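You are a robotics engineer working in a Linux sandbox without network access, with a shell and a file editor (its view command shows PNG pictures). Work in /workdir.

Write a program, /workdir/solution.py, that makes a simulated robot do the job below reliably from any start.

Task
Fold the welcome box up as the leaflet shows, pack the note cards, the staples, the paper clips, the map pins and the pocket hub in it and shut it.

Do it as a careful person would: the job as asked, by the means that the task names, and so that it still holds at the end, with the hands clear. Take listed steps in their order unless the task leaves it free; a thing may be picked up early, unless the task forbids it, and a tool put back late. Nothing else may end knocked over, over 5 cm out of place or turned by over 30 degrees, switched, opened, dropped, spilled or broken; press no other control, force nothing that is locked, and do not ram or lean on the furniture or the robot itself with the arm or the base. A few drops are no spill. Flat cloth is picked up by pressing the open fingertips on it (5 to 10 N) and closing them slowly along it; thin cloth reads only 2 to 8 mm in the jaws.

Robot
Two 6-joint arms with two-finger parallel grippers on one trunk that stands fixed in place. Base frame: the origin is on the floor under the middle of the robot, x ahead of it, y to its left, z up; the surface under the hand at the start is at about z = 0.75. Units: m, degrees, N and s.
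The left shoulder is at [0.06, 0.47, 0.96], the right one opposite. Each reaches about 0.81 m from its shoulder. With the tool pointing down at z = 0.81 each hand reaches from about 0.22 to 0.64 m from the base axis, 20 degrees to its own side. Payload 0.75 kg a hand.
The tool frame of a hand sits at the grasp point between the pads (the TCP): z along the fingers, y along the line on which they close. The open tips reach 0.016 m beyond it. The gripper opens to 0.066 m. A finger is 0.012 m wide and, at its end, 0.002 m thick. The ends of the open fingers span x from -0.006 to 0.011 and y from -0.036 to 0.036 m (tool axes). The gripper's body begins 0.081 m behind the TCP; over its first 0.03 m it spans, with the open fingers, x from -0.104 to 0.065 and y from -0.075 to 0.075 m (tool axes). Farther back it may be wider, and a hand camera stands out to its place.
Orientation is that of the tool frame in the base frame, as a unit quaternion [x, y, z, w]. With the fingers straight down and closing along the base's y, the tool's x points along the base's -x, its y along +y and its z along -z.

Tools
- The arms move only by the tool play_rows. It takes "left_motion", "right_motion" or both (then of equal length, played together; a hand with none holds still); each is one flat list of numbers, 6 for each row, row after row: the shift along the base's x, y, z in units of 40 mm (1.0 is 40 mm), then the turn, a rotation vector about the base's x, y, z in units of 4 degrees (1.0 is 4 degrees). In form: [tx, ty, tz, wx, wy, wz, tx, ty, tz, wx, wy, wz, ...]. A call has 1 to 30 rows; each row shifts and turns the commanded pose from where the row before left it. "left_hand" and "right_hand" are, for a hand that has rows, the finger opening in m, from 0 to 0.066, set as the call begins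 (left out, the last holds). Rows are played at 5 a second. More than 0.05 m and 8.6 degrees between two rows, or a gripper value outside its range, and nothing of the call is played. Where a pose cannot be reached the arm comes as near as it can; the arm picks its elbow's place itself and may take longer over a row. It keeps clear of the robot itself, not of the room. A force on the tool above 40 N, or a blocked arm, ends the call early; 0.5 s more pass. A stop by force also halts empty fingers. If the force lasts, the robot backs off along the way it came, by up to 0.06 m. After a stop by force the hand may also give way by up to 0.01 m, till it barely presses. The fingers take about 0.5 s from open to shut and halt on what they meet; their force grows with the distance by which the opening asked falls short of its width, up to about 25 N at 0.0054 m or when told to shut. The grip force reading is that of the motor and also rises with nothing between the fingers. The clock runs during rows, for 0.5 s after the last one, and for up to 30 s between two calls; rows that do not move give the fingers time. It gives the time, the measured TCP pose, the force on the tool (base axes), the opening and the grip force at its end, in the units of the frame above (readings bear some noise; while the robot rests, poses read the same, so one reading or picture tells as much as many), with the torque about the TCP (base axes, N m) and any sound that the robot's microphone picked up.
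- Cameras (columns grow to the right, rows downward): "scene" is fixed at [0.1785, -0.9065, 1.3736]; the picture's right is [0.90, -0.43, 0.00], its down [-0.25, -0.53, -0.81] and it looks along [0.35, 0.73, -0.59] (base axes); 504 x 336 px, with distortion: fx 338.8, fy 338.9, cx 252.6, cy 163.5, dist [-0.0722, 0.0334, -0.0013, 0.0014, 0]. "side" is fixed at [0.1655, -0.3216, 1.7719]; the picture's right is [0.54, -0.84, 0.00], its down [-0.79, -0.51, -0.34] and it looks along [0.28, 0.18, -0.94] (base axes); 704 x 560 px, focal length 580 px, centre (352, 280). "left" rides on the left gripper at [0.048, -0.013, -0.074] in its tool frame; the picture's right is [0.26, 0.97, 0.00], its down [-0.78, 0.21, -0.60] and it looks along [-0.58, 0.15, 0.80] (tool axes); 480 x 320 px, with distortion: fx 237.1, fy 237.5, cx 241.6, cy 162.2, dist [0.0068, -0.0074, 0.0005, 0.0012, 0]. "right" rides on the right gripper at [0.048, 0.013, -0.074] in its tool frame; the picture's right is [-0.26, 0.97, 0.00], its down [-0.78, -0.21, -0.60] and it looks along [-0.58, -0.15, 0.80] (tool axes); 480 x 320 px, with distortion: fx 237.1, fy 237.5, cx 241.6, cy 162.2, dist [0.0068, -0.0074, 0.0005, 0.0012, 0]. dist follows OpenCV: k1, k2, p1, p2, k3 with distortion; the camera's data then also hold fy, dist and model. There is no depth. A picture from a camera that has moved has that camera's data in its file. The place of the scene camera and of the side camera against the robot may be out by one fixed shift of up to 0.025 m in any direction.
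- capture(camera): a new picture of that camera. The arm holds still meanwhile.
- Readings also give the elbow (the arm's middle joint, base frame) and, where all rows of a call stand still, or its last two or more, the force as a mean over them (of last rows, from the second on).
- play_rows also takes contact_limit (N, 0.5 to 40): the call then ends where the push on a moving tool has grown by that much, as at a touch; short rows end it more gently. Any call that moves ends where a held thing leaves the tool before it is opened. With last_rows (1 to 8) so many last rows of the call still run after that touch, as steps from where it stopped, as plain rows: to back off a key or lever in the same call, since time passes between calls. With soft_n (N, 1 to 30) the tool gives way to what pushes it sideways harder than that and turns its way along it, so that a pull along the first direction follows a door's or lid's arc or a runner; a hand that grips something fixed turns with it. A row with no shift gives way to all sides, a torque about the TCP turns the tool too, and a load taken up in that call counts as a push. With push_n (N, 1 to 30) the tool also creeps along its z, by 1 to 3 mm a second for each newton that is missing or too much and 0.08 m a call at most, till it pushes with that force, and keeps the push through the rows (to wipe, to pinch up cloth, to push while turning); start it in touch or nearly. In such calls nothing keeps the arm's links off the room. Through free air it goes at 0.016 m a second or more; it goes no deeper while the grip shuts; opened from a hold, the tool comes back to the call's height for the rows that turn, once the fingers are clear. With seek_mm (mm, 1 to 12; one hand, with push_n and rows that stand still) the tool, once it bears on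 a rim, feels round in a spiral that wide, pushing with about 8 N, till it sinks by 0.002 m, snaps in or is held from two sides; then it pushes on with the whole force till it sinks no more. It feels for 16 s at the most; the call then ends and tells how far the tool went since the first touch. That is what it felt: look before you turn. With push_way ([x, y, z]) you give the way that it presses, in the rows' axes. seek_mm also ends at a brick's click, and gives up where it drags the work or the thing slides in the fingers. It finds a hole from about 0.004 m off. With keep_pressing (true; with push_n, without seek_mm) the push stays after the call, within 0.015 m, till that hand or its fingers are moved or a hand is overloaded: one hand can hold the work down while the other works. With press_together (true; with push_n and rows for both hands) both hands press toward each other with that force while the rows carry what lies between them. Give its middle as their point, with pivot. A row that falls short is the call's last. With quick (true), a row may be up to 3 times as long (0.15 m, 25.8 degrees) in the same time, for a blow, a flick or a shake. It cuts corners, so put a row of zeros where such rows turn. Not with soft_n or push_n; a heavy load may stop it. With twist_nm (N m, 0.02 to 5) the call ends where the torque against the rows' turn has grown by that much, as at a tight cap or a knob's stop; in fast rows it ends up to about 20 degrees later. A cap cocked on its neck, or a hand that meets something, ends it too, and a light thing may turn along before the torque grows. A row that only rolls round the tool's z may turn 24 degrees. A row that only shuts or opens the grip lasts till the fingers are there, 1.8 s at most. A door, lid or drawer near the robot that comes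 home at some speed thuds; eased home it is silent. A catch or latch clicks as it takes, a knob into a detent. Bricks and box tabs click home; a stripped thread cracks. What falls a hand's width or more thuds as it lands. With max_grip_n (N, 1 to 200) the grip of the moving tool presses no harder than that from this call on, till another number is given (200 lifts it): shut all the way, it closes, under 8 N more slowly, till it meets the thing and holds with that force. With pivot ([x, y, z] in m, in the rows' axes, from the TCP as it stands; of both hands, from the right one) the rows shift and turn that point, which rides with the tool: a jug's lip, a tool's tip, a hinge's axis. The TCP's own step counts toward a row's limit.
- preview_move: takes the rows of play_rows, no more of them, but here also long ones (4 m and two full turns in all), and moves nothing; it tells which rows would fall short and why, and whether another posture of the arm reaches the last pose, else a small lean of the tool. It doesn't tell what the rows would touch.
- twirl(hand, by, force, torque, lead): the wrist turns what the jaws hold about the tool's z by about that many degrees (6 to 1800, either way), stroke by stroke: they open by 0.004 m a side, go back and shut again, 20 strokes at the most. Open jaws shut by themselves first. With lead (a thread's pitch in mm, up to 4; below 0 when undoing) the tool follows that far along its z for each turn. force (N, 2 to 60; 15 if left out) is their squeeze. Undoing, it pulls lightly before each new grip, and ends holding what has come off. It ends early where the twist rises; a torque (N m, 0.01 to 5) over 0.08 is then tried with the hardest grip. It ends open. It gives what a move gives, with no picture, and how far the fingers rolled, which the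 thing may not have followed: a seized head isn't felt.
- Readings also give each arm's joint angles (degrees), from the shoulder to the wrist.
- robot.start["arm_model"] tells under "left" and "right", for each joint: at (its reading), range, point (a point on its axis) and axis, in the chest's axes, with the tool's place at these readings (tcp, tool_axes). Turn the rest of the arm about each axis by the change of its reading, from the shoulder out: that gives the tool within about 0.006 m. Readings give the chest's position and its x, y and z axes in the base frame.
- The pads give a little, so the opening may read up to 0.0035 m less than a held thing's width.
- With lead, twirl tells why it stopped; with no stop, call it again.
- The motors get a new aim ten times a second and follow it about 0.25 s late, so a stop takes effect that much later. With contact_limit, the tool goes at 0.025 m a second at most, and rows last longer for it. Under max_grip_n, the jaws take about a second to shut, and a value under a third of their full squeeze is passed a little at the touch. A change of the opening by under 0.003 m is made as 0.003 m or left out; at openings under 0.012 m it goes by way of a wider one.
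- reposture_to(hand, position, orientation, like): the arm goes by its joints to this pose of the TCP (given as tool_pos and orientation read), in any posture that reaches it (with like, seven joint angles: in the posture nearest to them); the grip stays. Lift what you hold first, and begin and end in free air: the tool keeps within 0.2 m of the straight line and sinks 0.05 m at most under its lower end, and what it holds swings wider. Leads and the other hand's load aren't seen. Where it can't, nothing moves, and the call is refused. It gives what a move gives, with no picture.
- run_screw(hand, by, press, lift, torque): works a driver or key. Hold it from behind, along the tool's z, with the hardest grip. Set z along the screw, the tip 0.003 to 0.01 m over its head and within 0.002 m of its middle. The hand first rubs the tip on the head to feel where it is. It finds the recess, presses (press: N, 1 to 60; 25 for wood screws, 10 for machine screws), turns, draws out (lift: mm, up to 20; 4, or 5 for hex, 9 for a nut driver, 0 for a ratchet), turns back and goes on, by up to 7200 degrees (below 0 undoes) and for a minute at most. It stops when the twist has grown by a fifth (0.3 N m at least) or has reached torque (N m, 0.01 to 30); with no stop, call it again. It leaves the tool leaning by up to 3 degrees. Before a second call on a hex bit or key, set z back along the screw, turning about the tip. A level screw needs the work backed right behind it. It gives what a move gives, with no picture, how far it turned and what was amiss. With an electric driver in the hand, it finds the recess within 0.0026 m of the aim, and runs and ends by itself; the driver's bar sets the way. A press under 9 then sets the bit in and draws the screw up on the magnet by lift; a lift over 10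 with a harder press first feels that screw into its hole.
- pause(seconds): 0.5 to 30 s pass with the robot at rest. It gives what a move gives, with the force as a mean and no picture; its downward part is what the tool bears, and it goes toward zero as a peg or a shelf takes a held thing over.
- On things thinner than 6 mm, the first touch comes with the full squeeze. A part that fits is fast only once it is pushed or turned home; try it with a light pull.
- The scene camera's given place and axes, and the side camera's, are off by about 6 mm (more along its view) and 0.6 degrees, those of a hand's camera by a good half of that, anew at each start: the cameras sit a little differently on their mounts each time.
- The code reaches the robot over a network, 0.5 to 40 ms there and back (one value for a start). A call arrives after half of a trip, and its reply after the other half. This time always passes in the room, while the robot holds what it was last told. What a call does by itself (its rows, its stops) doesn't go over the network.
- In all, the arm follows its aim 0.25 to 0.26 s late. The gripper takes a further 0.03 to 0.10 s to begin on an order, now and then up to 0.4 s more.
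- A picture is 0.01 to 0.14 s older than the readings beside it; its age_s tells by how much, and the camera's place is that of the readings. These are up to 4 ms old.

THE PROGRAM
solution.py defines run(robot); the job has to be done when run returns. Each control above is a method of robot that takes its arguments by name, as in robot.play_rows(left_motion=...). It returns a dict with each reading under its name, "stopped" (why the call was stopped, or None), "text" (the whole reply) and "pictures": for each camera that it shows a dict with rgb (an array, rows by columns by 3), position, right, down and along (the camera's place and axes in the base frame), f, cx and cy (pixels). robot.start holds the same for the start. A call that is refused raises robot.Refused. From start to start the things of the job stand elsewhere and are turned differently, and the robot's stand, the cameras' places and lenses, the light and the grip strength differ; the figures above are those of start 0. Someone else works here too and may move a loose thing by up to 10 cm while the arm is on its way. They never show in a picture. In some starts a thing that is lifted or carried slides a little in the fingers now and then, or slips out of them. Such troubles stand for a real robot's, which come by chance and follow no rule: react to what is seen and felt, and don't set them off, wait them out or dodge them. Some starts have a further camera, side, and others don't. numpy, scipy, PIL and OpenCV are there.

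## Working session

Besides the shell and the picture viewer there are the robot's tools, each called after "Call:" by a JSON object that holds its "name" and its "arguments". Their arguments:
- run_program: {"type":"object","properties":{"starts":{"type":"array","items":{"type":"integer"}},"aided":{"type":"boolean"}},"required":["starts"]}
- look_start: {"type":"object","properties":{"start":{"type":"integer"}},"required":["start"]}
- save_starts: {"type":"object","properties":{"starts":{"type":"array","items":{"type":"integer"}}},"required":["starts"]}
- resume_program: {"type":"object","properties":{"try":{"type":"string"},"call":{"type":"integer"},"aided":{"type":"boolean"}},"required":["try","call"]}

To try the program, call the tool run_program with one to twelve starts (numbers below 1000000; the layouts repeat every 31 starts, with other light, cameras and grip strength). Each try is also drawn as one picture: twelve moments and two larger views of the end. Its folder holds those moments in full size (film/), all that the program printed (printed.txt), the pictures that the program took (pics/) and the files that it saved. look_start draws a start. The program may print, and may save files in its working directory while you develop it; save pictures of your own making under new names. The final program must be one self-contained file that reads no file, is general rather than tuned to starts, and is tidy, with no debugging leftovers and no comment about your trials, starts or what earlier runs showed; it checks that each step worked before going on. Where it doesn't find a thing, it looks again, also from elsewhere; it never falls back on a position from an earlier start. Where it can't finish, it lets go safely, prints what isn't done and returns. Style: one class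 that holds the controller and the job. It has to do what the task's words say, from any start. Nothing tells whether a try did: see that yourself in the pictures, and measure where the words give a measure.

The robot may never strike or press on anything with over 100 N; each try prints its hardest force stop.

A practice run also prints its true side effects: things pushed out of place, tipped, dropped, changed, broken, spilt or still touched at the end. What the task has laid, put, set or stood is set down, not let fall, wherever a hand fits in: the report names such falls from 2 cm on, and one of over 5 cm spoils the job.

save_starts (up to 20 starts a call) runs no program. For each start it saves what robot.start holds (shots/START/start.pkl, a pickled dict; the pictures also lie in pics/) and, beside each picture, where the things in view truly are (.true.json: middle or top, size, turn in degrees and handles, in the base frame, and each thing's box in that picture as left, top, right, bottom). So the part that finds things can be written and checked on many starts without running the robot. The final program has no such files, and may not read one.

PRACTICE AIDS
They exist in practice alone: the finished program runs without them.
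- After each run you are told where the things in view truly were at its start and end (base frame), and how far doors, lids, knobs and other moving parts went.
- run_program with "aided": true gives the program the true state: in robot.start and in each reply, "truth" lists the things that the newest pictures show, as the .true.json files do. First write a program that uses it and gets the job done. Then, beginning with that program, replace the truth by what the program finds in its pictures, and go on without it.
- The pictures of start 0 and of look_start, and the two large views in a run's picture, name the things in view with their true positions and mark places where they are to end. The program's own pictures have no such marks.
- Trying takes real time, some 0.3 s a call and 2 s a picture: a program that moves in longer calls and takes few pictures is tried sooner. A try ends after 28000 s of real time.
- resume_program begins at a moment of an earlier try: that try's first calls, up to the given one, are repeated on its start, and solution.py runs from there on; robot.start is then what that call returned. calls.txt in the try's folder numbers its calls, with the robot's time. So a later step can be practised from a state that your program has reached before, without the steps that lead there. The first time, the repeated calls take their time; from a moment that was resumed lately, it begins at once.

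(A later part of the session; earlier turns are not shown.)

```bash
cd /workdir && cat p/1geom.py p/1see.py
```

```text
"""Folds a roll-end mailer box, packs five goods into it and shuts it."""
import re
from contextlib import suppress
from functools import lru_cache, partial
from itertools import product
from types import SimpleNamespace as Rec

import cv2
import numpy as np
from scipy.ndimage import gaussian_filter1d
from scipy.optimize import least_squares
from scipy.spatial import cKDTree
from scipy.spatial.transform import Rotation

rad, deg, norm = np.radians, np.degrees, np.linalg.norm
TABLE = 0.75
TRAY = np.array([0.085, 0.15, 0.008])                     # half width, half length, height
OTHER = {"left": "right", "right": "left"}

# The arms: shoulders, joint signs, limits and axes, link masses (link, kg, centre).
SHOULDER = {"left": np.array([0.06, 0.47, 0.96]), "right": np.array([0.06, -0.47, 0.96])}
JOINT_SIGN = {"left": np.array([-1.0, 1, 1, -1, 1, -1]), "right": np.ones(6)}
JOINT_LOW = rad([-175, -104, 2, -175, -105, -175])
JOINT_HIGH = rad([175, 70, 178, 175, 126, 175])
JOINT_AXIS = (2, 1, 1, 2, 1, 2)
MASSES = ((1, 0.79, (0.02, 0, 0.22)), (2, 0.32, (0, 0, 0.105)), (3, 0.41, (0, 0, 0.05)),
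          (4, 0.12, (0, 0, 0.047)), (5, 0.6, (-0.012, 0, -0.11)))
GIVE = np.array([1.0, 0.27, 0.27, 2.0, 1.1, 5])           # degrees per N m of a push
SAG = np.array([0, 0.17, 0.22, 1.0, 0.6, 5])              # degrees per N m of these masses
STICK = np.array([0.25, 0.1, 0.22, 0.1, 0.13, 0.25])      # degrees lost to friction
STICK_LOAD = np.array([0, 0.095, 0.07, 0, 0, 0])          # more of them per N m
TIP, WIDE = 0.016, 0.066                                  # fingertip beyond the TCP; full opening
GOOD, POOR = -6, -45                                      # scores of a way that needs no bettering, and of a useless one
SHIFT_COST = (40, 40, 6)                                  # off the score for sliding the box, per m and per radian

# The blank, lying flat: origin under the middle of its floor, y toward the lid.
BOARD = 0.0028
FRONT = ("front wall", "wall top", "inner wall")
RAISED, SPRUNG, LOCKED, SEATED = (dict(zip(FRONT, angles)) for angles in ((45, 30, 3), (52, 47, 60), (90, 78, 101), (90, 90, 90)))
MIDDLE_HOLDS = [(0, 0.015, BOARD), (0.035, 0.012, BOARD), (-0.035, 0.012, BOARD), (0, 0, BOARD)]
FLOOR_HOLDS = [(0, 0.02, BOARD), (0, 0.05, BOARD), *MIDDLE_HOLDS[1:], (0, 0.072, BOARD)]

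# The goods: length, width and height, colour, and their places on the box's floor.
GOODS = {"map pins": Rec(size=(0.048, 0.036, 0.02), colour=(0.4, 0.3, -0.8), berth=(0.054, 0.039)),
         "staples": Rec(size=(0.064, 0.036, 0.017), colour=(-0.7, 0, 0.7), berth=(0.054, -0.025)),
         "paper clips": Rec(size=(0.054, 0.038, 0.02), colour=(0.8, -0.4, -0.4), berth=(-0.055, -0.028)),
         "note cards": Rec(size=(0.088, 0.054, 0.018), colour=(-0.7, 0.7, 0), berth=(0, 0.008)),
         "pocket hub": Rec(size=(0.056, 0.034, 0.017), colour=None, berth=(-0.054, 0.035))}

# Rolling the front wall shut: the outer fingertip out from and above its crease, tilt, opening, push inward and down.
LOCKING = [(0.1, 0.025, 50, 0.042, 0, 0), (0.066, 0.025, 50, 0.042, 1, 0), (0.047, 0.029, 50, 0.05, 2, 0),
           (0.02, 0.029, 50, 0.05, 5, 2), (0.01, 0.027, 50, 0.046, 6, 6), (0.004, 0.023, 50, 0.042, 4, 8),
           (0.003, 0.019, 45, 0.042, 3, 9), (0.003, 0.021, 32, 0.046, 7, 9), (0.003, 0.024, 17, 0.046, 6, 9),
           (0.003, 0.021, 10, 0.042, 2, 8), (0.003, 0.016, 3, 0.035, 2, 7), (0.002, 0.009, -4, 0.029, 2, 10),
           (0.002, 0.006, -7, 0.029, 1, 15), (0.002, 0.006, -7, 0.029, 1, 1), (0.002, 0.006, -7, 0.009, 0, 0)]
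RELOCKING = [(0.01, 0.07, -7, 0.029, 0, 0), (0.007, 0.008, -7, 0.029, 0, 0), *LOCKING[-2:]]
# Bringing the lid over: the angles of the back wall and the lid, the fingertips' way along the lid, the tool's tilt.
SWEEP = [(60, 4, 0.095, 65), (80, 6, 0.06, 60), (90, 10, 0.045, 55), (90, 25, 0.042, 54), (90, 40, 0.042, 53),
         (90, 50, 0.046, 52), (90, 58, 0.05, 52)]


def both_sides(half):
    return half + [(-x, y) for x, y in half[::-1]]


def blank_panels():
    """Each panel's parent, a point of its crease, its way out from there, and its outline."""
    panels = {
        "floor": (None, (0, 0), (1, 0), both_sides([(0.1015, -0.0816), (0.1015, 0.0816)])),
        "front wall": ("floor", (0, -0.0816), (0, -1), both_sides([(0.1023, -0.1295), (0.1023, -0.0816)])),
        "wall top": ("front wall", (0, -0.1295), (0, -1), both_sides([(0.099, -0.1364), (0.099, -0.1295)])),
        "inner wall": ("wall top", (0, -0.1364), (0, -1), both_sides(
            [(0.039, -0.1835), (0.041, -0.1868), (0.072, -0.1868), (0.074, -0.1835), (0.0954, -0.1835), (0.099, -0.1364)])),
        "back wall": ("floor", (0, 0.0816), (0, 1), both_sides([(0.101, 0.0816), (0.101, 0.1291)])),
        "lid": ("back wall", (0, 0.1291), (0, 1), both_sides([(0.0968, 0.1291), (0.0968, 0.2823)])),
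        "lid flap": ("lid", (0, 0.2823), (0, 1), both_sides([(0.0922, 0.2823), (0.08, 0.321)])),
    }
    paired = {
        "side": ("floor", (0.1015, 0), (1, 0),
                 [(0.1015, -0.0782), (0.149, -0.0782), (0.149, 0.0782), (0.1015, 0.0782)]),
        "front ear": ("side", (0.126, -0.0782), (0, -1),
                      [(0.1045, -0.1395), (0.1374, -0.1395), (0.1475, -0.1187), (0.1475, -0.0782),
                       (0.1045, -0.0782)]),
        "back ear": ("side", (0.126, 0.0782), (0, 1),
                     [(0.1045, 0.0782), (0.1475, 0.0782), (0.1475, 0.113), (0.137, 0.132), (0.1045, 0.132)]),
        "lid wing": ("lid", (0.0968, 0.219), (1, 0),
                     [(0.0968, 0.135), (0.1087, 0.139), (0.121, 0.1494), (0.131, 0.1643), (0.137, 0.1785),
                      (0.137, 0.259), (0.0968, 0.2745)]),
    }
    for side, s in (("right ", 1), ("left ", -1)):
        for name, (parent, at, out, outline) in paired.items():
            panels[side + name] = (side + parent if parent == "side" else parent, (s * at[0], at[1]),
                                   (s * out[0], out[1]), [(s * x, y) for x, y in outline[::s]])
    return {name: Rec(parent=parent, outline=np.array(outline),
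                      extent=((*np.min(outline, 0), 0), (*np.max(outline, 0), BOARD)),
                      crease=pose([*at, BOARD / 2], rot_z(np.arctan2(out[1], out[0]))))
            for name, (parent, at, out, outline) in panels.items()}


def rot_x(a):
    c, s = np.cos(a), np.sin(a)
    return np.array([[1, 0, 0], [0, c, -s], [0, s, c]])


def rot_y(a):
    c, s = np.cos(a), np.sin(a)
    return np.array([[c, 0, s], [0, 1, 0], [-s, 0, c]])


def rot_z(a):
    c, s = np.cos(a), np.sin(a)
    return np.array([[c, -s, 0], [s, c, 0], [0, 0, 1]])


def rot_vector(R):
    return cv2.Rodrigues(np.array(R, float))[0].ravel()


def rot_matrix(v):
    return cv2.Rodrigues(np.array(v, float))[0]


def pose(p=(0, 0, 0), R=np.eye(3)):
    T = np.eye(4)
    T[:3, :3], T[:3, 3] = R, p
    return T


def inverse(T):
    return pose(-T[:3, :3].T @ T[:3, 3], T[:3, :3].T)


def apply(T, points):
    return np.asarray(points, float) @ T[:3, :3].T + T[:3, 3]


def unit(v):
    return np.asarray(v, float) / norm(v)


def wrap(a):
    return (a + np.pi) % (2 * np.pi) - np.pi


def heading(T):
    return np.arctan2(T[1, 0], T[0, 0])


def axes(z, y):
    """The orientation with this z axis and its y axis nearest to the given one."""
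    z = unit(z)
    y = unit(np.asarray(y, float) - z * np.dot(y, z))
    return np.c_[np.cross(y, z), y, z]


def blend(A, B, s):
    turn = rot_matrix(rot_vector(B[:3, :3] @ A[:3, :3].T) * s)
    return pose(A[:3, 3] + (B[:3, 3] - A[:3, 3]) * s, turn @ A[:3, :3])


def in_rows(start, path, speed, spin):
    """The poses, five a second, that follow a path at these speeds (m/s, degrees/s)."""
    rows = []
    for goal in path:
        seconds = max(norm(goal[:3, 3] - start[:3, 3]) / speed,
                      deg(norm(rot_vector(goal[:3, :3] @ start[:3, :3].T))) / spin)
        n = max(1, int(np.ceil(5 * seconds)))
        rows += [blend(start, goal, (i + 1) / n) for i in range(n)]
        start = goal
    return rows


def as_rows(poses):
    return [float(v) for A, B in zip(poses, poses[1:])
            for v in (*(B[:3, 3] - A[:3, 3]) / 0.04, *deg(rot_vector(B[:3, :3] @ A[:3, :3].T)) / 4)]


def tip_at(frame, point, R, tool_point=(0, 0, TIP)):
    """The tool pose that puts a point of the tool on a point of the frame, turned by R in that frame."""
    return frame @ pose(np.asarray(point, float) - R @ np.asarray(tool_point, float), R)


def leaning(hand, point, tilt, roll=0, swing=0):
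    """The fingertips on a point, the tool tilted back toward its shoulder or, by swing, past it."""
    out = point - SHOULDER[hand]
    return tip_at(pose(), point, rot_z(np.arctan2(out[1], out[0]) + rad(swing)) @ rot_y(-rad(tilt)) @ DOWN @ rot_z(rad(roll)))


def nearer_hand(T):
    return "left" if T[1, 3] > 0 else "right"


def link_frames(hand, q):
    frames = [pose(SHOULDER[hand], rot_z(q[0]))]
    for p, R in (((0, 0, 0), rot_y(q[1])), ((0.05955, 0, 0.3), rot_y(q[2])), ((0, 0, 0.2), rot_z(q[3])),
                 ((0, 0, 0.1), rot_y(q[4])), ((0, 0, 0.1998), rot_z(q[5]))):
        frames.append(frames[-1] @ pose(p, R))
    return frames


def forward(hand, q):
    return link_frames(hand, q)[-1]


def joints_for(hand, T, near=None):
    """The joint angles of a tool pose, or None where it is too far."""
    wrist = T[:3, 3] - 0.1998 * T[:3, 2] - SHOULDER[hand]
    upper, fore, crook = np.hypot(0.05955, 0.3), 0.3, np.arctan2(0.05955, 0.3)
    c = (wrist @ wrist - upper ** 2 - fore ** 2) / (2 * upper * fore)
    if abs(c) > 0.985:
        return None
    bend = np.arccos(c)
    q1 = np.arctan2(wrist[1], wrist[0])
    q2 = np.arctan2(norm(wrist[:2]), wrist[2]) - np.arctan2(fore * np.sin(bend), upper + fore * c) - crook
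    M = (rot_z(q1) @ rot_y(q2 + bend + crook)).T @ T[:3, :3]
    q = np.array([q1, q2, bend + crook, np.arctan2(M[1, 2], M[0, 2]), np.arccos(np.clip(M[2, 2], -1, 1)),
                  np.arctan2(M[2, 1], -M[2, 0])])
    if near is None:
        return q
    both = (q, q + [0, 0, 0, np.pi, -2 * q[4], np.pi])
    return min((near + wrap(x - near) for x in both), key=lambda x: np.abs(x - near).sum())


def joint_room(q):
    return -99 if q is None else deg(min((q - JOINT_LOW).min(), (JOINT_HIGH - q).min()))


def ease(q):
    """Scores a posture: zero where it is well clear of the joints' limits, the straight wrist and the straight elbow."""
    if q is None:
        return -np.inf
    elbow, roll, wrist = deg(q[2:5])
    return (min(0, joint_room(q) - 15) + 0.3 * min(0, elbow - 55) + min(0, 95 - abs(roll))
            + 0.5 * min(0, wrist - 20) + 3 * min(0, wrist - 13) - 0.5 * abs(q[5]))


def tightness(room):
    """Scores a clearance: zero where it is ample."""
    return 2000 * min(0, room - 0.005) if room > -0.004 else -np.inf


def joint_path(hand, poses, q=None):
    """Joint angles along poses, with more rows where the wrist swings; None where the arm can't follow."""
    path = []
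    for T in poses:
        goals = [T]
        while goals:
            new = joints_for(hand, goals[-1], q)
            if joint_room(new) < 4 or new[4] < rad(7) or len(goals) > 4:
                return None
            if q is not None and np.abs(new - q).max() > rad(10):
                goals.append(blend(forward(hand, q), goals[-1], 0.5))
            else:
                q = new
                path.append(q)
                goals.pop()
    return path


def joint_torques(frames, link, point, force):
    """What a force at a point of a link asks of each joint."""
    return np.array([np.cross(point - T[:3, 3], force) @ T[:3, k] if j <= link else 0.0
                     for j, (T, k) in enumerate(zip(frames, JOINT_AXIS))])


def weight_torques(frames):
    return sum(joint_torques(frames, link, apply(frames[link], centre), (0, 0, -9.81 * mass))
               for link, mass, centre in MASSES)


def panel_frames(place, angles):
    """For each panel, what takes its points from the flat blank to the room."""
    frames = {}
    for name, panel in PANELS.items():
        frames[name] = place if panel.parent is None else (
            frames[panel.parent] @ panel.crease @ pose(R=rot_y(-rad(angles[name]))) @ inverse(panel.crease))
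    return frames


@lru_cache(None)
def hand_points(opening):
    """Points on the fingers, and points on the rest of the hand, in the tool frame."""
    fingers = [(0.0025 + sx * (0.0055 + 0.33 * min(d, 0.068)), sy * (opening / 2 + y), TIP - d)
               for d in (0, 0.012, 0.024, 0.036, 0.05, 0.07, 0.09) for sx in (-1, 0, 1) for sy in (-1, 1)
               for y in (0.1 * d, min(0.0017 + 0.45 * d, 0.017 + 0.14 * d))]
    body = [(x, y, z) for x in (-0.024, 0.028) for y in np.linspace(-0.072, 0.072, 7) for z in (-0.075, -0.11)]
    body += [(x, y, z) for y in (-0.025, 0.025) for x, z in (
        (0.065, -0.078), (0.06, -0.105), (-0.07, -0.1), (-0.095, -0.09), (-0.115, -0.085), (-0.125, -0.12),
        (-0.095, -0.15), (-0.06, -0.17), (0.035, -0.14), (0.035, -0.17), (0.03, -0.21), (-0.03, -0.21))]
    return np.array(fingers), np.array(body)


def arm_points(hand, q, opening):
    """Points on the fingers, and points on the rest of the hand and the forearm, in the room."""
    frames = link_frames(hand, q)
    fingers, body = (apply(frames[5], points) for points in hand_points(round(opening, 3)))
    forearm = [(x, y, z) for z in (0, 0.06, 0.12, 0.18, 0.24, 0.29) for x, y in ((0.03, 0), (-0.02, 0.04), (-0.02, -0.04))]
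    return fingers, np.vstack([body, apply(frames[2], forearm)])


def outside(points, low, high):
    """How far points lie outside a box with these corners; below zero inside it."""
    over = np.maximum(np.asarray(low) - points, points - np.asarray(high))
    return norm(np.maximum(over, 0), axis=-1) + np.minimum(over.max(-1), 0)


def jaw_gap(length, pin, angle, tilt):
    """The opening that holds a panel at an angle, one fingertip resting this far inside its crease."""
    a, t = rad(angle), rad(tilt)
    if angle - tilt > 84:                                 # the other one's tip is on the panel's face
        return (BOARD / 2 * (1 + np.cos(a)) + pin * np.sin(a)) / np.sin(a - t)
    return (pin * np.cos(t) + length * np.cos(a - t) + BOARD / 2 * (np.sin(a - t) - np.sin(t))
            - 0.1 * (length * np.sin(a - t) - pin * np.sin(t)))


class Trouble(Exception):
    """A step can't be done or didn't work."""


def blank_edges():
    """Short pieces of the blank's outline, creases and slots; fold names the panel that a crease turns."""
    pieces, names = [], list(PANELS)
    lines = [("floor", (x, -0.0765), (x + 0.034, -0.0765), True) for x in (-0.073, 0.039)]
    lines += [(name, a, b, False) for name, panel in PANELS.items() for a, b in zip(panel.outline, np.roll(panel.outline, -1, 0))]
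    for name, a, b, slot in lines:
        run = np.subtract(b, a)
        n, out = round(norm(run) / 0.014), unit((run[1], -run[0]))
        for middle in (a + run * (i + 0.5) / n for i in range(n)):
            beside = [other for other, panel in PANELS.items() if name in (panel.parent, other) or other == PANELS[name].parent
                      if cv2.pointPolygonTest(np.float32(panel.outline), tuple(middle + 0.001 * out), False) > 0]
            fold = -1 if slot or not beside else max(names.index(name), names.index(beside[0]))
            pieces.append((names.index(name), fold, slot, (*middle, BOARD / 2), (*run / n, 0), (*out, 0)))
    return Rec(**{key: np.array(column) for key, column in zip(("panel", "fold", "slot", "middle", "run", "out"), zip(*pieces))})


def view_of(picture):
    """A picture without distortion, with its camera and the logarithm of its brightness where that isn't black."""
    K = np.array([[picture["f"], 0, picture["cx"]], [0, picture.get("fy", picture["f"]), picture["cy"]], [0, 0, 1]])
    rgb = cv2.undistort(picture["rgb"], K, np.array(picture.get("dist", np.zeros(5)), float)).astype(np.float32)
    grey = rgb @ np.float32([0.2, 0.35, 0.45])
    black = cv2.morphologyEx(np.uint8(cv2.blur(grey, (3, 3)) < 0.27 * np.percentile(grey, 85)), cv2.MORPH_OPEN, np.ones((7, 7)))
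    shade = np.where(cv2.dilate(black, np.ones((5, 5))), np.nan, np.log(grey + 8))
    R = Rotation.from_matrix(np.c_[picture["right"], picture["down"], picture["along"]]).as_matrix()
    return Rec(rgb=rgb, shade=shade, hidden=np.zeros_like(grey), K=K, pose=pose(picture["position"], R))


def project(view, points, camera=None):
    rays = apply(inverse(view.pose if camera is None else camera), points) @ view.K.T
    return rays[..., :2] / np.maximum(rays[..., 2:], 1e-3)


def sample(image, pixels):
    values = cv2.remap(image, np.float32(pixels).reshape(len(pixels), -1, 2), None, cv2.INTER_LINEAR, borderValue=[np.nan] * 3)
    return values.reshape(pixels.shape[:-1] + image.shape[2:])


def grid(low, high, cell, z=TABLE):
    """Points of a level plane, with x by rows and y by columns."""
    return np.stack(np.meshgrid(*(np.arange(a, b, cell) for a, b in zip(low, high)), [z], indexing="ij"), -1)[:, :, 0]


def on_panels(place, angles, panels, points):
    frames = np.array(list(panel_frames(place, angles).values()))[panels]
    return np.einsum("nij,nj->ni", frames[:, :3, :3], points) + frames[:, :3, 3]


def edges_in_sight(eye, place, angles):
    """The pieces of edge that show from a point: as a dark line, as the end of the white, or as a change of shade."""
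    frames = panel_frames(place, angles)
    eyes = np.array([apply(inverse(frame), eye) for frame in frames.values()])
    ray = eyes[EDGES.panel] - EDGES.middle
    outward, folds = (ray * EDGES.out).sum(1), np.array([*angles.values(), 90])[EDGES.fold]
    cut = (EDGES.fold < 0) & ~EDGES.slot & (outward > 0.35 * abs(ray[:, 2]))
    point = EDGES.middle + np.outer(~cut * np.sign(ray[:, 2]), (0, 0, BOARD / 2))
    room = on_panels(place, angles, EDGES.panel, point)
    groove = (abs(folds) <= 35) & (EDGES.fold == EDGES.panel) & (ray[:, 2] > 0) & (point[:, 1] > -0.08)
    shows = (groove | (abs(folds) > 35)) & np.isfinite(room[:, 0])
    for panel, frame, there in zip(PANELS.values(), frames.values(), eyes):
        local = apply(inverse(frame), room)
        share = (BOARD / 2 - local[:, 2]) / (there[2] - local[:, 2] + 1e-9)
        through = local + share[:, None] * (there - local)
        shows &= ~((abs(share - 0.5) < 0.5) & (outside(through, *panel.extent) < 0) & (abs(local[:, 2] - BOARD / 2) > 1e-5))
    kind = np.select((cut | EDGES.slot, groove, (EDGES.fold < 0) & (apply(inverse(place), room)[:, 2] < 0.008)), (LINE, GROOVE, RIM), STEP)
    return Rec(panel=EDGES.panel[shows], point=point[shows], run=EDGES.run[shows], out=EDGES.out[shows], kind=kind[shows],
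               free=EDGES.fold[shows] < 0)


def bearing(view, angles, name, eye=None):
    """The way from a panel's edge to the camera or another eye, in the panel's axes; along its crease counts less."""
    frame = panel_frames(view.place, angles)[name] @ PANELS[name].crease
    return unit((apply(inverse(frame), view.pose[:3, 3] if eye is None else eye) - (0.045, 0, 0)) * (1, 0.7, 1))


def face_on(view, angles, name):
    """Tells whether a panel is seen so squarely that its angle hardly shows."""
    return abs(bearing(view, angles, name)[2]) > 0.87


def edge_maps(shade):
    """How strongly each kind of edge shows in a picture, for sixteen directions across it."""
    known = np.float32(np.isfinite(shade))
    smooth = cv2.GaussianBlur(np.nan_to_num(shade), (0, 0), 1.1) / (cv2.GaussianBlur(known, (0, 0), 1.1) + 1e-6)
    known, maps = cv2.erode(known, np.ones((3, 3))), []
    for a in np.arange(16) * np.pi / 8:
        def across(image):
            return np.tensordot(np.float32([np.cos(a), np.sin(a)]), np.gradient(image), 1)

        u, v = np.tensordot(rot_z(-a)[:2, :2], np.mgrid[-4:5, -4:5], 1)
        kernel = np.exp(-2 * u ** 2) * (abs(v) < 4.1)
        slope = cv2.filter2D(across(smooth), -1, kernel / kernel.sum())
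        maps.append([cv2.dilate(np.clip(strength * known, 0, 1), np.ones((2, 2))) for strength in (30 * across(slope), -35 * slope, 20 * abs(slope))])
    maps = np.float32(maps)
    return np.float32([[m - cv2.blur(m, (21, 21)) * known for m in kinds] for kinds in maps])


def search_box(view, places, angles, reach, cell):
    """Tries places of the box with all level shifts within reach; gives the best one and its score."""
    eye, low = view.pose[:3, 3], places[0][:2, 3] - reach - 0.37
    maps = edge_maps(sample(view.shade, project(view, grid(low, places[0][:2, 3] + reach + 0.37, cell))))
    shifts, best = [np.arange(-r, r, cell) for r in np.broadcast_to(reach, 2)], (-1, None)
    for place in places:
        seen = edges_in_sight(eye, place, angles)
        middle, end, out = (on_panels(place, angles, seen.panel, seen.point + d) for d in (0, seen.run, 0.001 * seen.out))
        scale = (eye[2] - TABLE) / np.maximum(eye[2] - middle[:, 2], 0.02)
        middle, end, out = (eye[:2] + (p - eye)[:, :2] * (eye[2] - TABLE) / np.maximum(eye[2] - p[:, 2:], 0.02) for p in (middle, end, out))
        normal = (end - middle) @ [[0, 1], [-1, 0]]
        normal *= np.sign((normal * (out - middle)).sum(1))[:, None]
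        way = np.round(np.arctan2(normal[:, 1], normal[:, 0]) * 8 / np.pi).astype(int) % 16
        rows, columns = (np.clip((middle[:, k, None] + np.outer(scale, shifts[k]) - low[k]) / cell + 1, 0, maps.shape[2 + k] - 1).astype(int) for k in (0, 1))
        rows = ((way * 3 + seen.kind % 3)[:, None] * maps.shape[2] + rows) * maps.shape[3]
        score = np.tensordot(np.float32(WEIGHT[seen.kind]), maps.take(rows[:, :, None] + columns[:, None]), 1)
        i, j = np.unravel_index(score.argmax(), score.shape)
        if score[i, j] > best[0]:
            best = score[i, j], pose((shifts[0][i], shifts[1][j], 0)) @ place
    return best[::-1]


def find_edges(view, camera, place, angles, reach):
    """Looks up to reach pixels across each piece of edge; gives where it is found and how clearly."""
    seen = edges_in_sight(camera[:3, 3], place, angles)
    middle, end, out = (project(view, on_panels(place, angles, seen.panel, seen.point + d), camera) for d in (0, 0.1 * seen.run, 0.001 * seen.out))
    normal = (end - middle) @ [[0, 1], [-1, 0]]
    normal *= (np.where((normal * (out - middle)).sum(1) < 0, -1, 1) / (norm(normal, axis=1) + 1e-9))[:, None]
    steps = np.arange(-reach - 5, reach + 5.1, 0.5)
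    profile = sample(view.shade, middle[:, None, None] + steps[:, None, None] * normal[:, None, None]
                     + np.linspace(-4.5, 4.5, 9)[:, None] * (end - middle)[:, None, None]).mean(2)
    slope = np.gradient(gaussian_filter1d(profile, 1.5, truncate=2.5), axis=1)
    narrow, wide = (np.gradient(gaussian_filter1d(slope, width, truncate=2), axis=1) for width in (1.5, 3.5))
    strength = np.choose(seen.kind[:, None], (110 * narrow, -70 * slope, 70 * abs(slope), 550 * wide))
    a, b, c = strength[:, 9:-11], strength[:, 10:-10], strength[:, 11:-9]
    rating = np.where((b > a) & (b >= c), np.minimum(b, 2) * np.exp(-(steps[10:-10] / reach) ** 2), 0)
    k, n = rating.argmax(1), np.arange(len(rating))
    shift = steps[10 + k] + np.nan_to_num(0.25 * (a - c) / np.minimum(a - 2 * b + c, -1e-6))[n, k].clip(-0.5, 0.5)
    seen.normal, seen.pixel, seen.open = normal, middle + shift[:, None] * normal, np.isfinite(b[:, b.shape[1] // 2])
    apart = middle[:, None] - middle
    alone = seen.open / np.exp(-(apart ** 2).sum(2) / 30 - (apart * normal).sum(2) ** 2 / 9).sum(1)
    seen.worth = alone * WEIGHT[seen.kind]
    seen.weight = seen.worth * np.where(rating[n, k] > 0, np.clip(1.3 * b[n, k] - 0.3, 0, 1), 0)
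    found = np.nan_to_num(b[n, k] * np.exp(-(shift / reach) ** 2)) * (rating[n, k] > 0)
    seen.clarity = (alone * seen.free) @ (np.minimum(found, 1) - 0.4 + (seen.kind == LINE) * np.clip(found / 2 - 1, 0, 1))
    return seen


def finger_corners(views):
    """The pixels of the open fingertips' inner corners: the fingers are what is dark in all of a hand's pictures."""
    light, view = np.max([view.rgb.mean(2) / np.percentile(view.rgb, 85) for view in views], 0), views[0]
    corners = []
    for corner in CORNERS:
        near, beyond = project(view, [corner, corner * (1.2, 0.96, 1)], view.seat)
        pixels = grid(near - 30, near + 30, 0.25)[..., :2]
        pixels = pixels[sample(light, pixels) < 0.62]
        corners.append(pixels[np.argsort(pixels @ (beyond - near))[-12:]].mean(0) if len(pixels) else near)
    return np.array(corners)


def doubts_of(camera_shift, camera_turn, box_shift, box_turn, angles=0):
    """How far each value of a fit may be off, from metres and degrees."""
    return 1e-6 + np.r_[[camera_shift] * 3, [rad(camera_turn)] * 3, box_shift, box_shift, rad(box_turn), np.broadcast_to(angles, len(PANELS))]


def fit_box(view, place, angles, doubts):
    """Fits the camera (6 values), the box's place (3) and its angles to the edges in a picture, each within its doubt."""
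    def state(x):
        x = x * doubts
        return (view.pose @ pose(x[:3], rot_matrix(x[3:6])), place @ pose((*x[6:8], 0), rot_z(x[8])),
                {name: a + d for (name, a), d in zip(angles.items(), x[9:])})

    def misses(x):
        camera, *box = state(x)
        return ((project(view, on_panels(*box, seen.panel, seen.point), camera) - seen.pixel) * seen.normal).sum(1)

    x, ones = np.zeros(len(doubts)), np.eye(len(doubts))
    for reach in (7, 5, 4, 3, 2.5, 2.5):
        seen = find_edges(view, *state(x), reach)
        miss = misses(x)
        slopes, step = np.array([(misses(x + 0.01 * d) - miss) * 100 for d in ones]).T, 0 * x
        for width in (0.6, 0.35, 0.25, 0.25):
            weight = 2 * seen.weight ** 2 / (1 + ((miss + slopes @ step) / (width * reach)) ** 2) ** 2
            known = slopes.T * weight @ slopes
            step = -np.linalg.solve(known + ones, slopes.T @ (weight * miss) + x)
        x = x + step
    camera, place, angles = state(x)
    hits = seen.weight * (abs(miss + slopes @ step) < 1)
    return Rec(camera=camera, place=place, angles=angles, known=known / np.outer(doubts, doubts), seen=seen, miss=miss + slopes @ step,
               doubts=doubts * np.sqrt(np.diag(np.linalg.inv(known + ones))), hits=hits.sum(),
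               share=hits.sum() / (seen.worth.sum() + 1e-6))


def looks_like(view, colour):
    """The logarithm of a picture's colours, and how well each pixel has this hue, or is dark and has none."""
    logs = np.log(view.rgb / np.percentile(view.rgb, 90, axis=(0, 1)) + 0.08) + view.hidden[..., None]
    hue = cv2.blur(np.nan_to_num(logs - logs.mean(2, keepdims=True)), (3, 3))
    if colour is None:
        logs[cv2.dilate(cv2.blur(norm(hue, axis=2), (3, 3)), np.ones((7, 7))) > 0.27] = np.nan
        return np.float32(logs), np.float32(logs.mean(2) < -0.35)
    return np.float32(logs), np.float32(np.clip(25 * (hue @ unit(colour) - 0.8 * norm(hue, axis=2)) - 0.6, 0, 1))


def find_good(view, good, near, reach):
    """Looks for a block's edges and colour within reach of a pose, in its plane; gives a score up to 1 and the block's pose."""
    logs, match = looks_like(view, good.colour)

    def best_shift(frame, reach, cell):
        def flat(image, z):
            onto = view.K @ (inverse(view.pose) @ frame)[:3] @ [[0, cell, -n * cell], [cell, 0, -n * cell], [0, 0, z], [0, 0, 1]]
            return cv2.warpPerspective(image, onto, (2 * n + 1,) * 2, flags=cv2.INTER_LINEAR | cv2.WARP_INVERSE_MAP, borderValue=[np.nan] * 3)

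        def edges(image, axis):
            order, piece = 1 - 2 * axis, round(0.008 / cell) * 2 + 1
            slope = norm(cv2.blur(np.nan_to_num(np.gradient(image, axis=axis)), (piece, 1)[::order]), axis=2)
            return cv2.blur(slope / (slope + 0.1), (2 * halves[1 - axis] - piece, 1)[::order])

        n, halves, score = int((reach + good.size[0] / 2) / cell), [round(size / 2 / cell) for size in good.size[:2]], 0
        top, foot, eye = flat(logs, good.size[2]), flat(logs, 0), apply(inverse(frame), view.pose[:3, 3])
        for axis, half in enumerate(halves):
            upper, lower = edges(top, axis), edges(foot, axis)
            for side in (1, -1):
                shows = np.expand_dims(np.clip((side * (eye[axis] - np.arange(-n, n + 1) * cell) - half * cell) / 0.04, 0, 0.5), 1 - axis)
                score = score + np.roll(upper + shows * (lower - upper), -side * half, axis) / 4
        if good.colour is None:                           # it hardly shows on the tray but for a light line of print
            line = cv2.blur(np.nan_to_num(top.mean(2)), (round(0.004 / cell) + 1, round(0.006 / cell) * 2 + 1))
            line = np.maximum(0, line - np.max([np.roll(line, round(aside / cell), 1) for aside in (-0.011, -0.006, 0.006, 0.011)], 0))
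            score = 0.9 * score + 0.4 * np.min([np.roll(line / (line + 0.1), round(along / cell), 0) for along in (-0.01, 0, 0.01)], 0)
        score *= np.minimum(1, 1.6 * cv2.blur(np.nan_to_num(flat(match, good.size[2])), (2 * halves[1] - 3, 2 * halves[0] - 3)))
        score -= 0.03 * np.add.outer(*[(np.arange(-n, n + 1) * cell / reach) ** 2] * 2)
        return Rec(score=score.max(), pose=frame @ pose((*(np.array(np.unravel_index(score.argmax(), score.shape)) - n) * cell, 0)))

    for turns, cell in ((range(-90, 90, 4), 0.002), (range(-4, 5), 0.001)):
        found = max((best_shift(near @ pose(R=rot_z(turn)), reach, cell) for turn in rad(turns)), key=lambda found: found.score)
        near, reach = found.pose, 0.008
    return found


LINE, RIM, STEP, GROOVE = range(4)
WEIGHT = np.array([1, 1, 0.45, 0.6])
PANELS = blank_panels()
EDGES = blank_edges()
DOWN = axes((0, 0, -1), (0, 1, 0))
SIGHT = pose((0.048, 0, -0.074), rot_y(rad(-18)))         # the middle of what a hand's camera sees past the fingers
CORNERS = np.array([(0.0078, y, TIP) for y in (-0.0333, 0.0333)])
```

```bash
cd /workdir && cat p/dev.py p/x.py fin mk; ls runs/118_start101 | head; ls runs/118_start101/pics | tail -30
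```

```text
import sys, pickle, copy, time, traceback
np.set_printoptions(precision=4,suppress=True,linewidth=200)
KNOWN=('taken','stopped','text','t','truth','pictures','chest position','chest axes','arm_model')
def short(k): return ''.join(w[0] for w in k.split())
class Dev(BoxPacker):
    def __init__(s,robot,state=None):
        super().__init__(robot); s.log=[]; s.calls=[]; s.truth={}; s.n=0; s.out=[]; s.states={}; s.last={}; s.gauge=np.eye(4)
        if state:
            s.__dict__.update(pickle.load(open(f'/workdir/runs/{state[0]}/states.pkl','rb'))[state[1]])
            if state[0]<'076': s.fresh=set(s.truth); s.gauge=s.place@inverse(s.truebox())
        s.verbose=False; s.rescue=False; s.take(robot.start)
    def p(s,*a):
        if a[0] in('TROUBLE','NOT DONE'): a=(s.n,a[0],str(a[1]).split(':')[0],'/'.join(f.name for f in traceback.extract_tb(a[1].__traceback__)[1:] if f.name[0]!='<'))
        s.out.append(' '.join(str(x) for x in a)); open('live.txt','a').write(s.out[-1]+'\n')
    def mark(s,name=None):
        s.states[s.n]=copy.deepcopy({k:v for k,v in s.__dict__.items() if k not in('robot','reading','log','out','states','light','calls') and not callable(v)})
        if name: s.p('MARK',name,s.n,'t',s.reading['t'])
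    def call(s,control,**a):
        s.n+=1; r=s.take(super().call(control,**a))
        st=[f for f in traceback.extract_stack() if f.name not in('<module>','call','play','move','stay','wait','persist','<lambda>','work','job','run')]
        s.calls.append(dict(n=s.n,control=control,where=[(f.name,f.lineno) for f in st[-3:]],stop=r.get('stopped'),t=s.reading['t'],**{h:dict(F=s.reading[h+'_ft_force'],M=s.reading[h+'_moment'],op=s.opening(h),g=s.reading[h+'_grasp_force'],q=s.joints(h),aim=A.q,ff=A.force,lag=A.lag,cmd=A.command,read=s.read_joints(h)) for h,A in s.arm.items()}))
        if control=='capture':
            c=a['camera']; s.log.append(dict(cam=c,tag=str(s.n),pic=r['pictures'][c],r={k:v for k,v in s.reading.items() if k not in('pictures','truth','text')},truth=dict(s.truth),fresh=s.fresh))
        return r
    def take(s,r):
        s.fresh=set()
        for t in r.get('truth') or []:
            k=t['name'].replace('welcome box ',''); s.truth[k]=t; s.fresh.add(k)
        if r.get('stopped'): s.p(s.n,'gave' if 'left the tool' in r['stopped'] else 'STOP '+r['stopped'][11:].split('(the read')[0].replace('the force on the tool passed its limit at',''))
        for k in r:
            if k not in KNOWN and not k.startswith(('left_','right_','stopped in')) and 'allow a turn' not in k and k!='stops so far': s.p(s.n,'NOTE',k[:60],':',str(r[k])[:90])
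        return r
    def cap(s,c): s.call('capture',camera=c)
    def truebox(s):
        tr=s.truth; a=[(0,0)];b=[tr['welcome box']['centre'][:2]]
        for k,p in PANELS.items():
            if p.parent=='floor' and k in s.fresh: a.append(p.crease[:2,3]);b.append(tr[k]['pivot'][:2])
        a=np.array(a)@[1,1j];b=np.array(b)@[1,1j]
        yaw=np.angle(((b-b.mean())*np.conj(a-a.mean())).sum()+0.01*np.exp(1j*rad(tr['welcome box']['yaw']))); c=b.mean()-a.mean()*np.exp(1j*yaw)
        return s.gauge@pose([c.real,c.imag,0.75],rot_z(yaw))
    def perr(s,A,B=None):
        B=s.truebox() if B is None else B
        return ' '.join(f'{v:.1f}' for v in (*(A[:2,3]-B[:2,3])*1000,deg(wrap(2*(heading(A)-heading(B))))/2))
    def shown(s,k,t):
        new=abs(s.last.get(k,0)-t['now'])>1.2
        if new: s.last[k]=t['now']
        return new
    def tr(s):
        if 'welcome box' not in s.fresh: return ''
        b=s.truth['welcome box']
        return ' '.join(map(str,['@',*b['centre'][:2],round(b['yaw'])%360,f"tilt{b['tilt']}" if b['tilt'] else '',*[short(k)+'='+str(round(t['now'])) for k,t in s.truth.items() if 'now' in t and k in s.fresh and s.shown(k,t)]]))
    def note(s,h,tag=''):
        if not s.verbose: return
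        if isinstance(s.verbose,str): s.cap(OTHER[h] if s.verbose=='other' else s.verbose)
        B=s.place[:3,:3]; s.mark()
        s.p(f'{s.n:3d}',tag,'e',*(B.T@(s.tool(h)[:3,3]-s.aim(h)[:3,3])*1000).round().astype(int),'F',*(B.T@s.reading[h+'_ft_force']).round().astype(int),'op',round(s.opening(h)*1000,1),round(s.reading[h+'_grasp_force']),s.tr())
    def track(s,view,expected,names,reach,earlier=None):
        s.log[-1]['track']=dict(pose=view.pose,mask=np.packbits(np.isnan(view.shade)),names=names,reach=reach,place=s.place,angle=dict(expected),second=bool(earlier))
        f=super().track(view,expected,names,reach,earlier)
        if "welcome box" in s.fresh and expected!=s.angle and abs(expected["front wall"]-s.truth["front wall"]["now"])>20: s.p(s.n,"alt",round(f.hits),round(f.share,2)); return f
        if 'welcome box' in s.fresh:
            bad={k:round(f.angles[k]-s.truth[k]['now']) for k in PANELS if k in s.fresh and abs(f.angles[k]-s.truth[k]['now'])>2.5 and ('ear' not in k or k in names or s.angle[k])}
            s.p(s.n,'look' if earlier or not names or not face_on(view,f.angles,names[0]) else 'face',view.hand[0],'' if f.sure else 'UNSURE',f'{f.hits:.0f} {f.share:.2f} err',s.perr(f.place),*[f'{short(k)}{v:+d}' for k,v in bad.items()],s.tr())
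            if s.rescue and f.sure and (any(abs(v)>8 for v in bad.values()) or norm(f.place[:2,3]-s.truebox()[:2,3])>0.008):
                s.p('RESCUE'); f.place=s.truebox(); f.angles.update({k:s.truth[k]['now'] for k in bad}); s.angle.update({k:s.truth[k]['now'] for k in bad})
        else: s.p(s.n,'look',view.hand[0],f.sure,f'{f.hits:.0f} {f.share:.2f}',*[f'{short(k)}={f.angles[k]:.0f}' for k in names])
        return f
    def spot(s,view,name,near,reach):
        f=super().spot(view,name,near,reach); s.log[-1].setdefault('spots',[]).append((name,near,reach,view.pose))
        if name==s.now: s.p(s.n,'spot',short(name),f'{s.score:.2f}',name in s.fresh and f is not None and s.perr(f,s.item(name)),s.inbox(name))
        return f
    def item(s,k): return s.gauge@pose(s.truth[k]['centre'],rot_z(rad(s.truth[k]['yaw'])))
    def inbox(s,k):
        T=inverse(s.truebox())@s.item(k)
        return f"in {(T[:3,3]*1000).round()} {deg(heading(T))%180:.0f} t{s.truth[k]['tilt']}" if k in s.fresh and norm(T[:2,3])<.13 else ''
    def pack(s,name):
        s.now=name; s.mark(); super().pack(name)
    def look(s,*a,**k):
        v=super().look(*a,**k); s.mark(); return v
    def shift_box(s,goal):
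        s.p('shift to',goal[:2,3].round(3),round(deg(heading(goal)))%360); super().shift_box(goal)
    def survey(s):
        super().survey(); cv2.imwrite('light.png',np.uint8(np.clip(np.nan_to_num(s.light[2]),0,1.2)*200)[::-1,::-1])
        for h,a in s.arm.items(): s.p(h,deg(a.offset).round(1),(a.eye[:3,3]*1000).round(1))
        if s.truth:
            s.fresh=set(s.truth); t=s.truth.get('goods tray')
            s.p('box err',s.perr(s.place),s.tr(),'tray err',t and s.perr(s.tray,pose(t['centre'],rot_z(rad(t['yaw'])))),'edge',s.near_limit[1][[0,-1]].round(3))
            s.gauge=s.place@inverse(s.truebox())
        s.mark('surveyed')
def run(robot):
    t0=time.time(); d=Dev(robot,STATE)
    try: job(d)
    except Exception: d.p('EXC',repr(sys.exc_info()[1]),*[f'{f.name}:{f.lineno}' for f in traceback.extract_tb(sys.exc_info()[2])[1:]])
    d.p('real',round(time.time()-t0),'cpu',round(time.process_time()),'sim',d.reading['t'],'calls',d.n)
    pickle.dump(d.log,open('log.pkl','wb')); pickle.dump(d.calls,open('calls.pkl','wb')); pickle.dump(d.states,open('states.pkl','wb')); open('out.txt','w').write('\n'.join(d.out)+'\n')
STATE=None
def job(d): d.work(); d.cap('scene'); d.last={}; d.p('END',d.tr(),'clicks',d.clicks)
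#!/usr/bin/env python3
import glob,re,sys,py_compile
t=''.join(open(f).read() for f in sorted(glob.glob('/workdir/p/[0-9]*.py')))
t=''.join(l for l in t.splitlines(True) if not re.match(r'\s*self\.(p\(|note\(|mark\(|light\b|score\b)',l))
t=t.replace('''class Trouble(Exception):
    """A step can't be done or didn't work."""
''','')
t=t.replace('''            except Trouble as trouble:
                self.back_off()''','''            except Trouble:
                self.back_off()''')
t=re.sub(r'\bTrouble\b','RuntimeError',t)
t=re.sub(r'\n{4,}','\n\n\n',t).rstrip()+'\n\n\ndef run(robot):\n    BoxPacker(robot).work()\n'
out=sys.argv[1] if sys.argv[1:] else '/workdir/solution.py'
open(out,'w').write(t); py_compile.compile(out,doraise=True)
L=t.splitlines(); print(len(L),'lines; >120:',sum(len(l)>120 for l in L),'>140:',sum(len(l)>140 for l in L))
#!/bin/sh
cd /workdir; cat p/[0-9]*.py p/dev.py p/x.py > solution.py; python3 -m py_compile solution.py
calls.pkl
calls.txt
film
film.png
light.png
live.txt
log.pkl
out.txt
pics
printed.txt
914_left.json
914_left.png
917_right.json
917_right.png
928_right.json
928_right.png
930_left.json
930_left.png
934_right.json
934_right.png
946_right.json
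946_right.png
948_left.json
948_left.png
951_left.json
951_left.png
964_right.json
964_right.png
975_right.json
975_right.png
977_right.json
977_right.png
979_left.json
979_left.png
989_right.json
989_right.png
991_right.json
991_right.png
996_left.json
996_left.png
```

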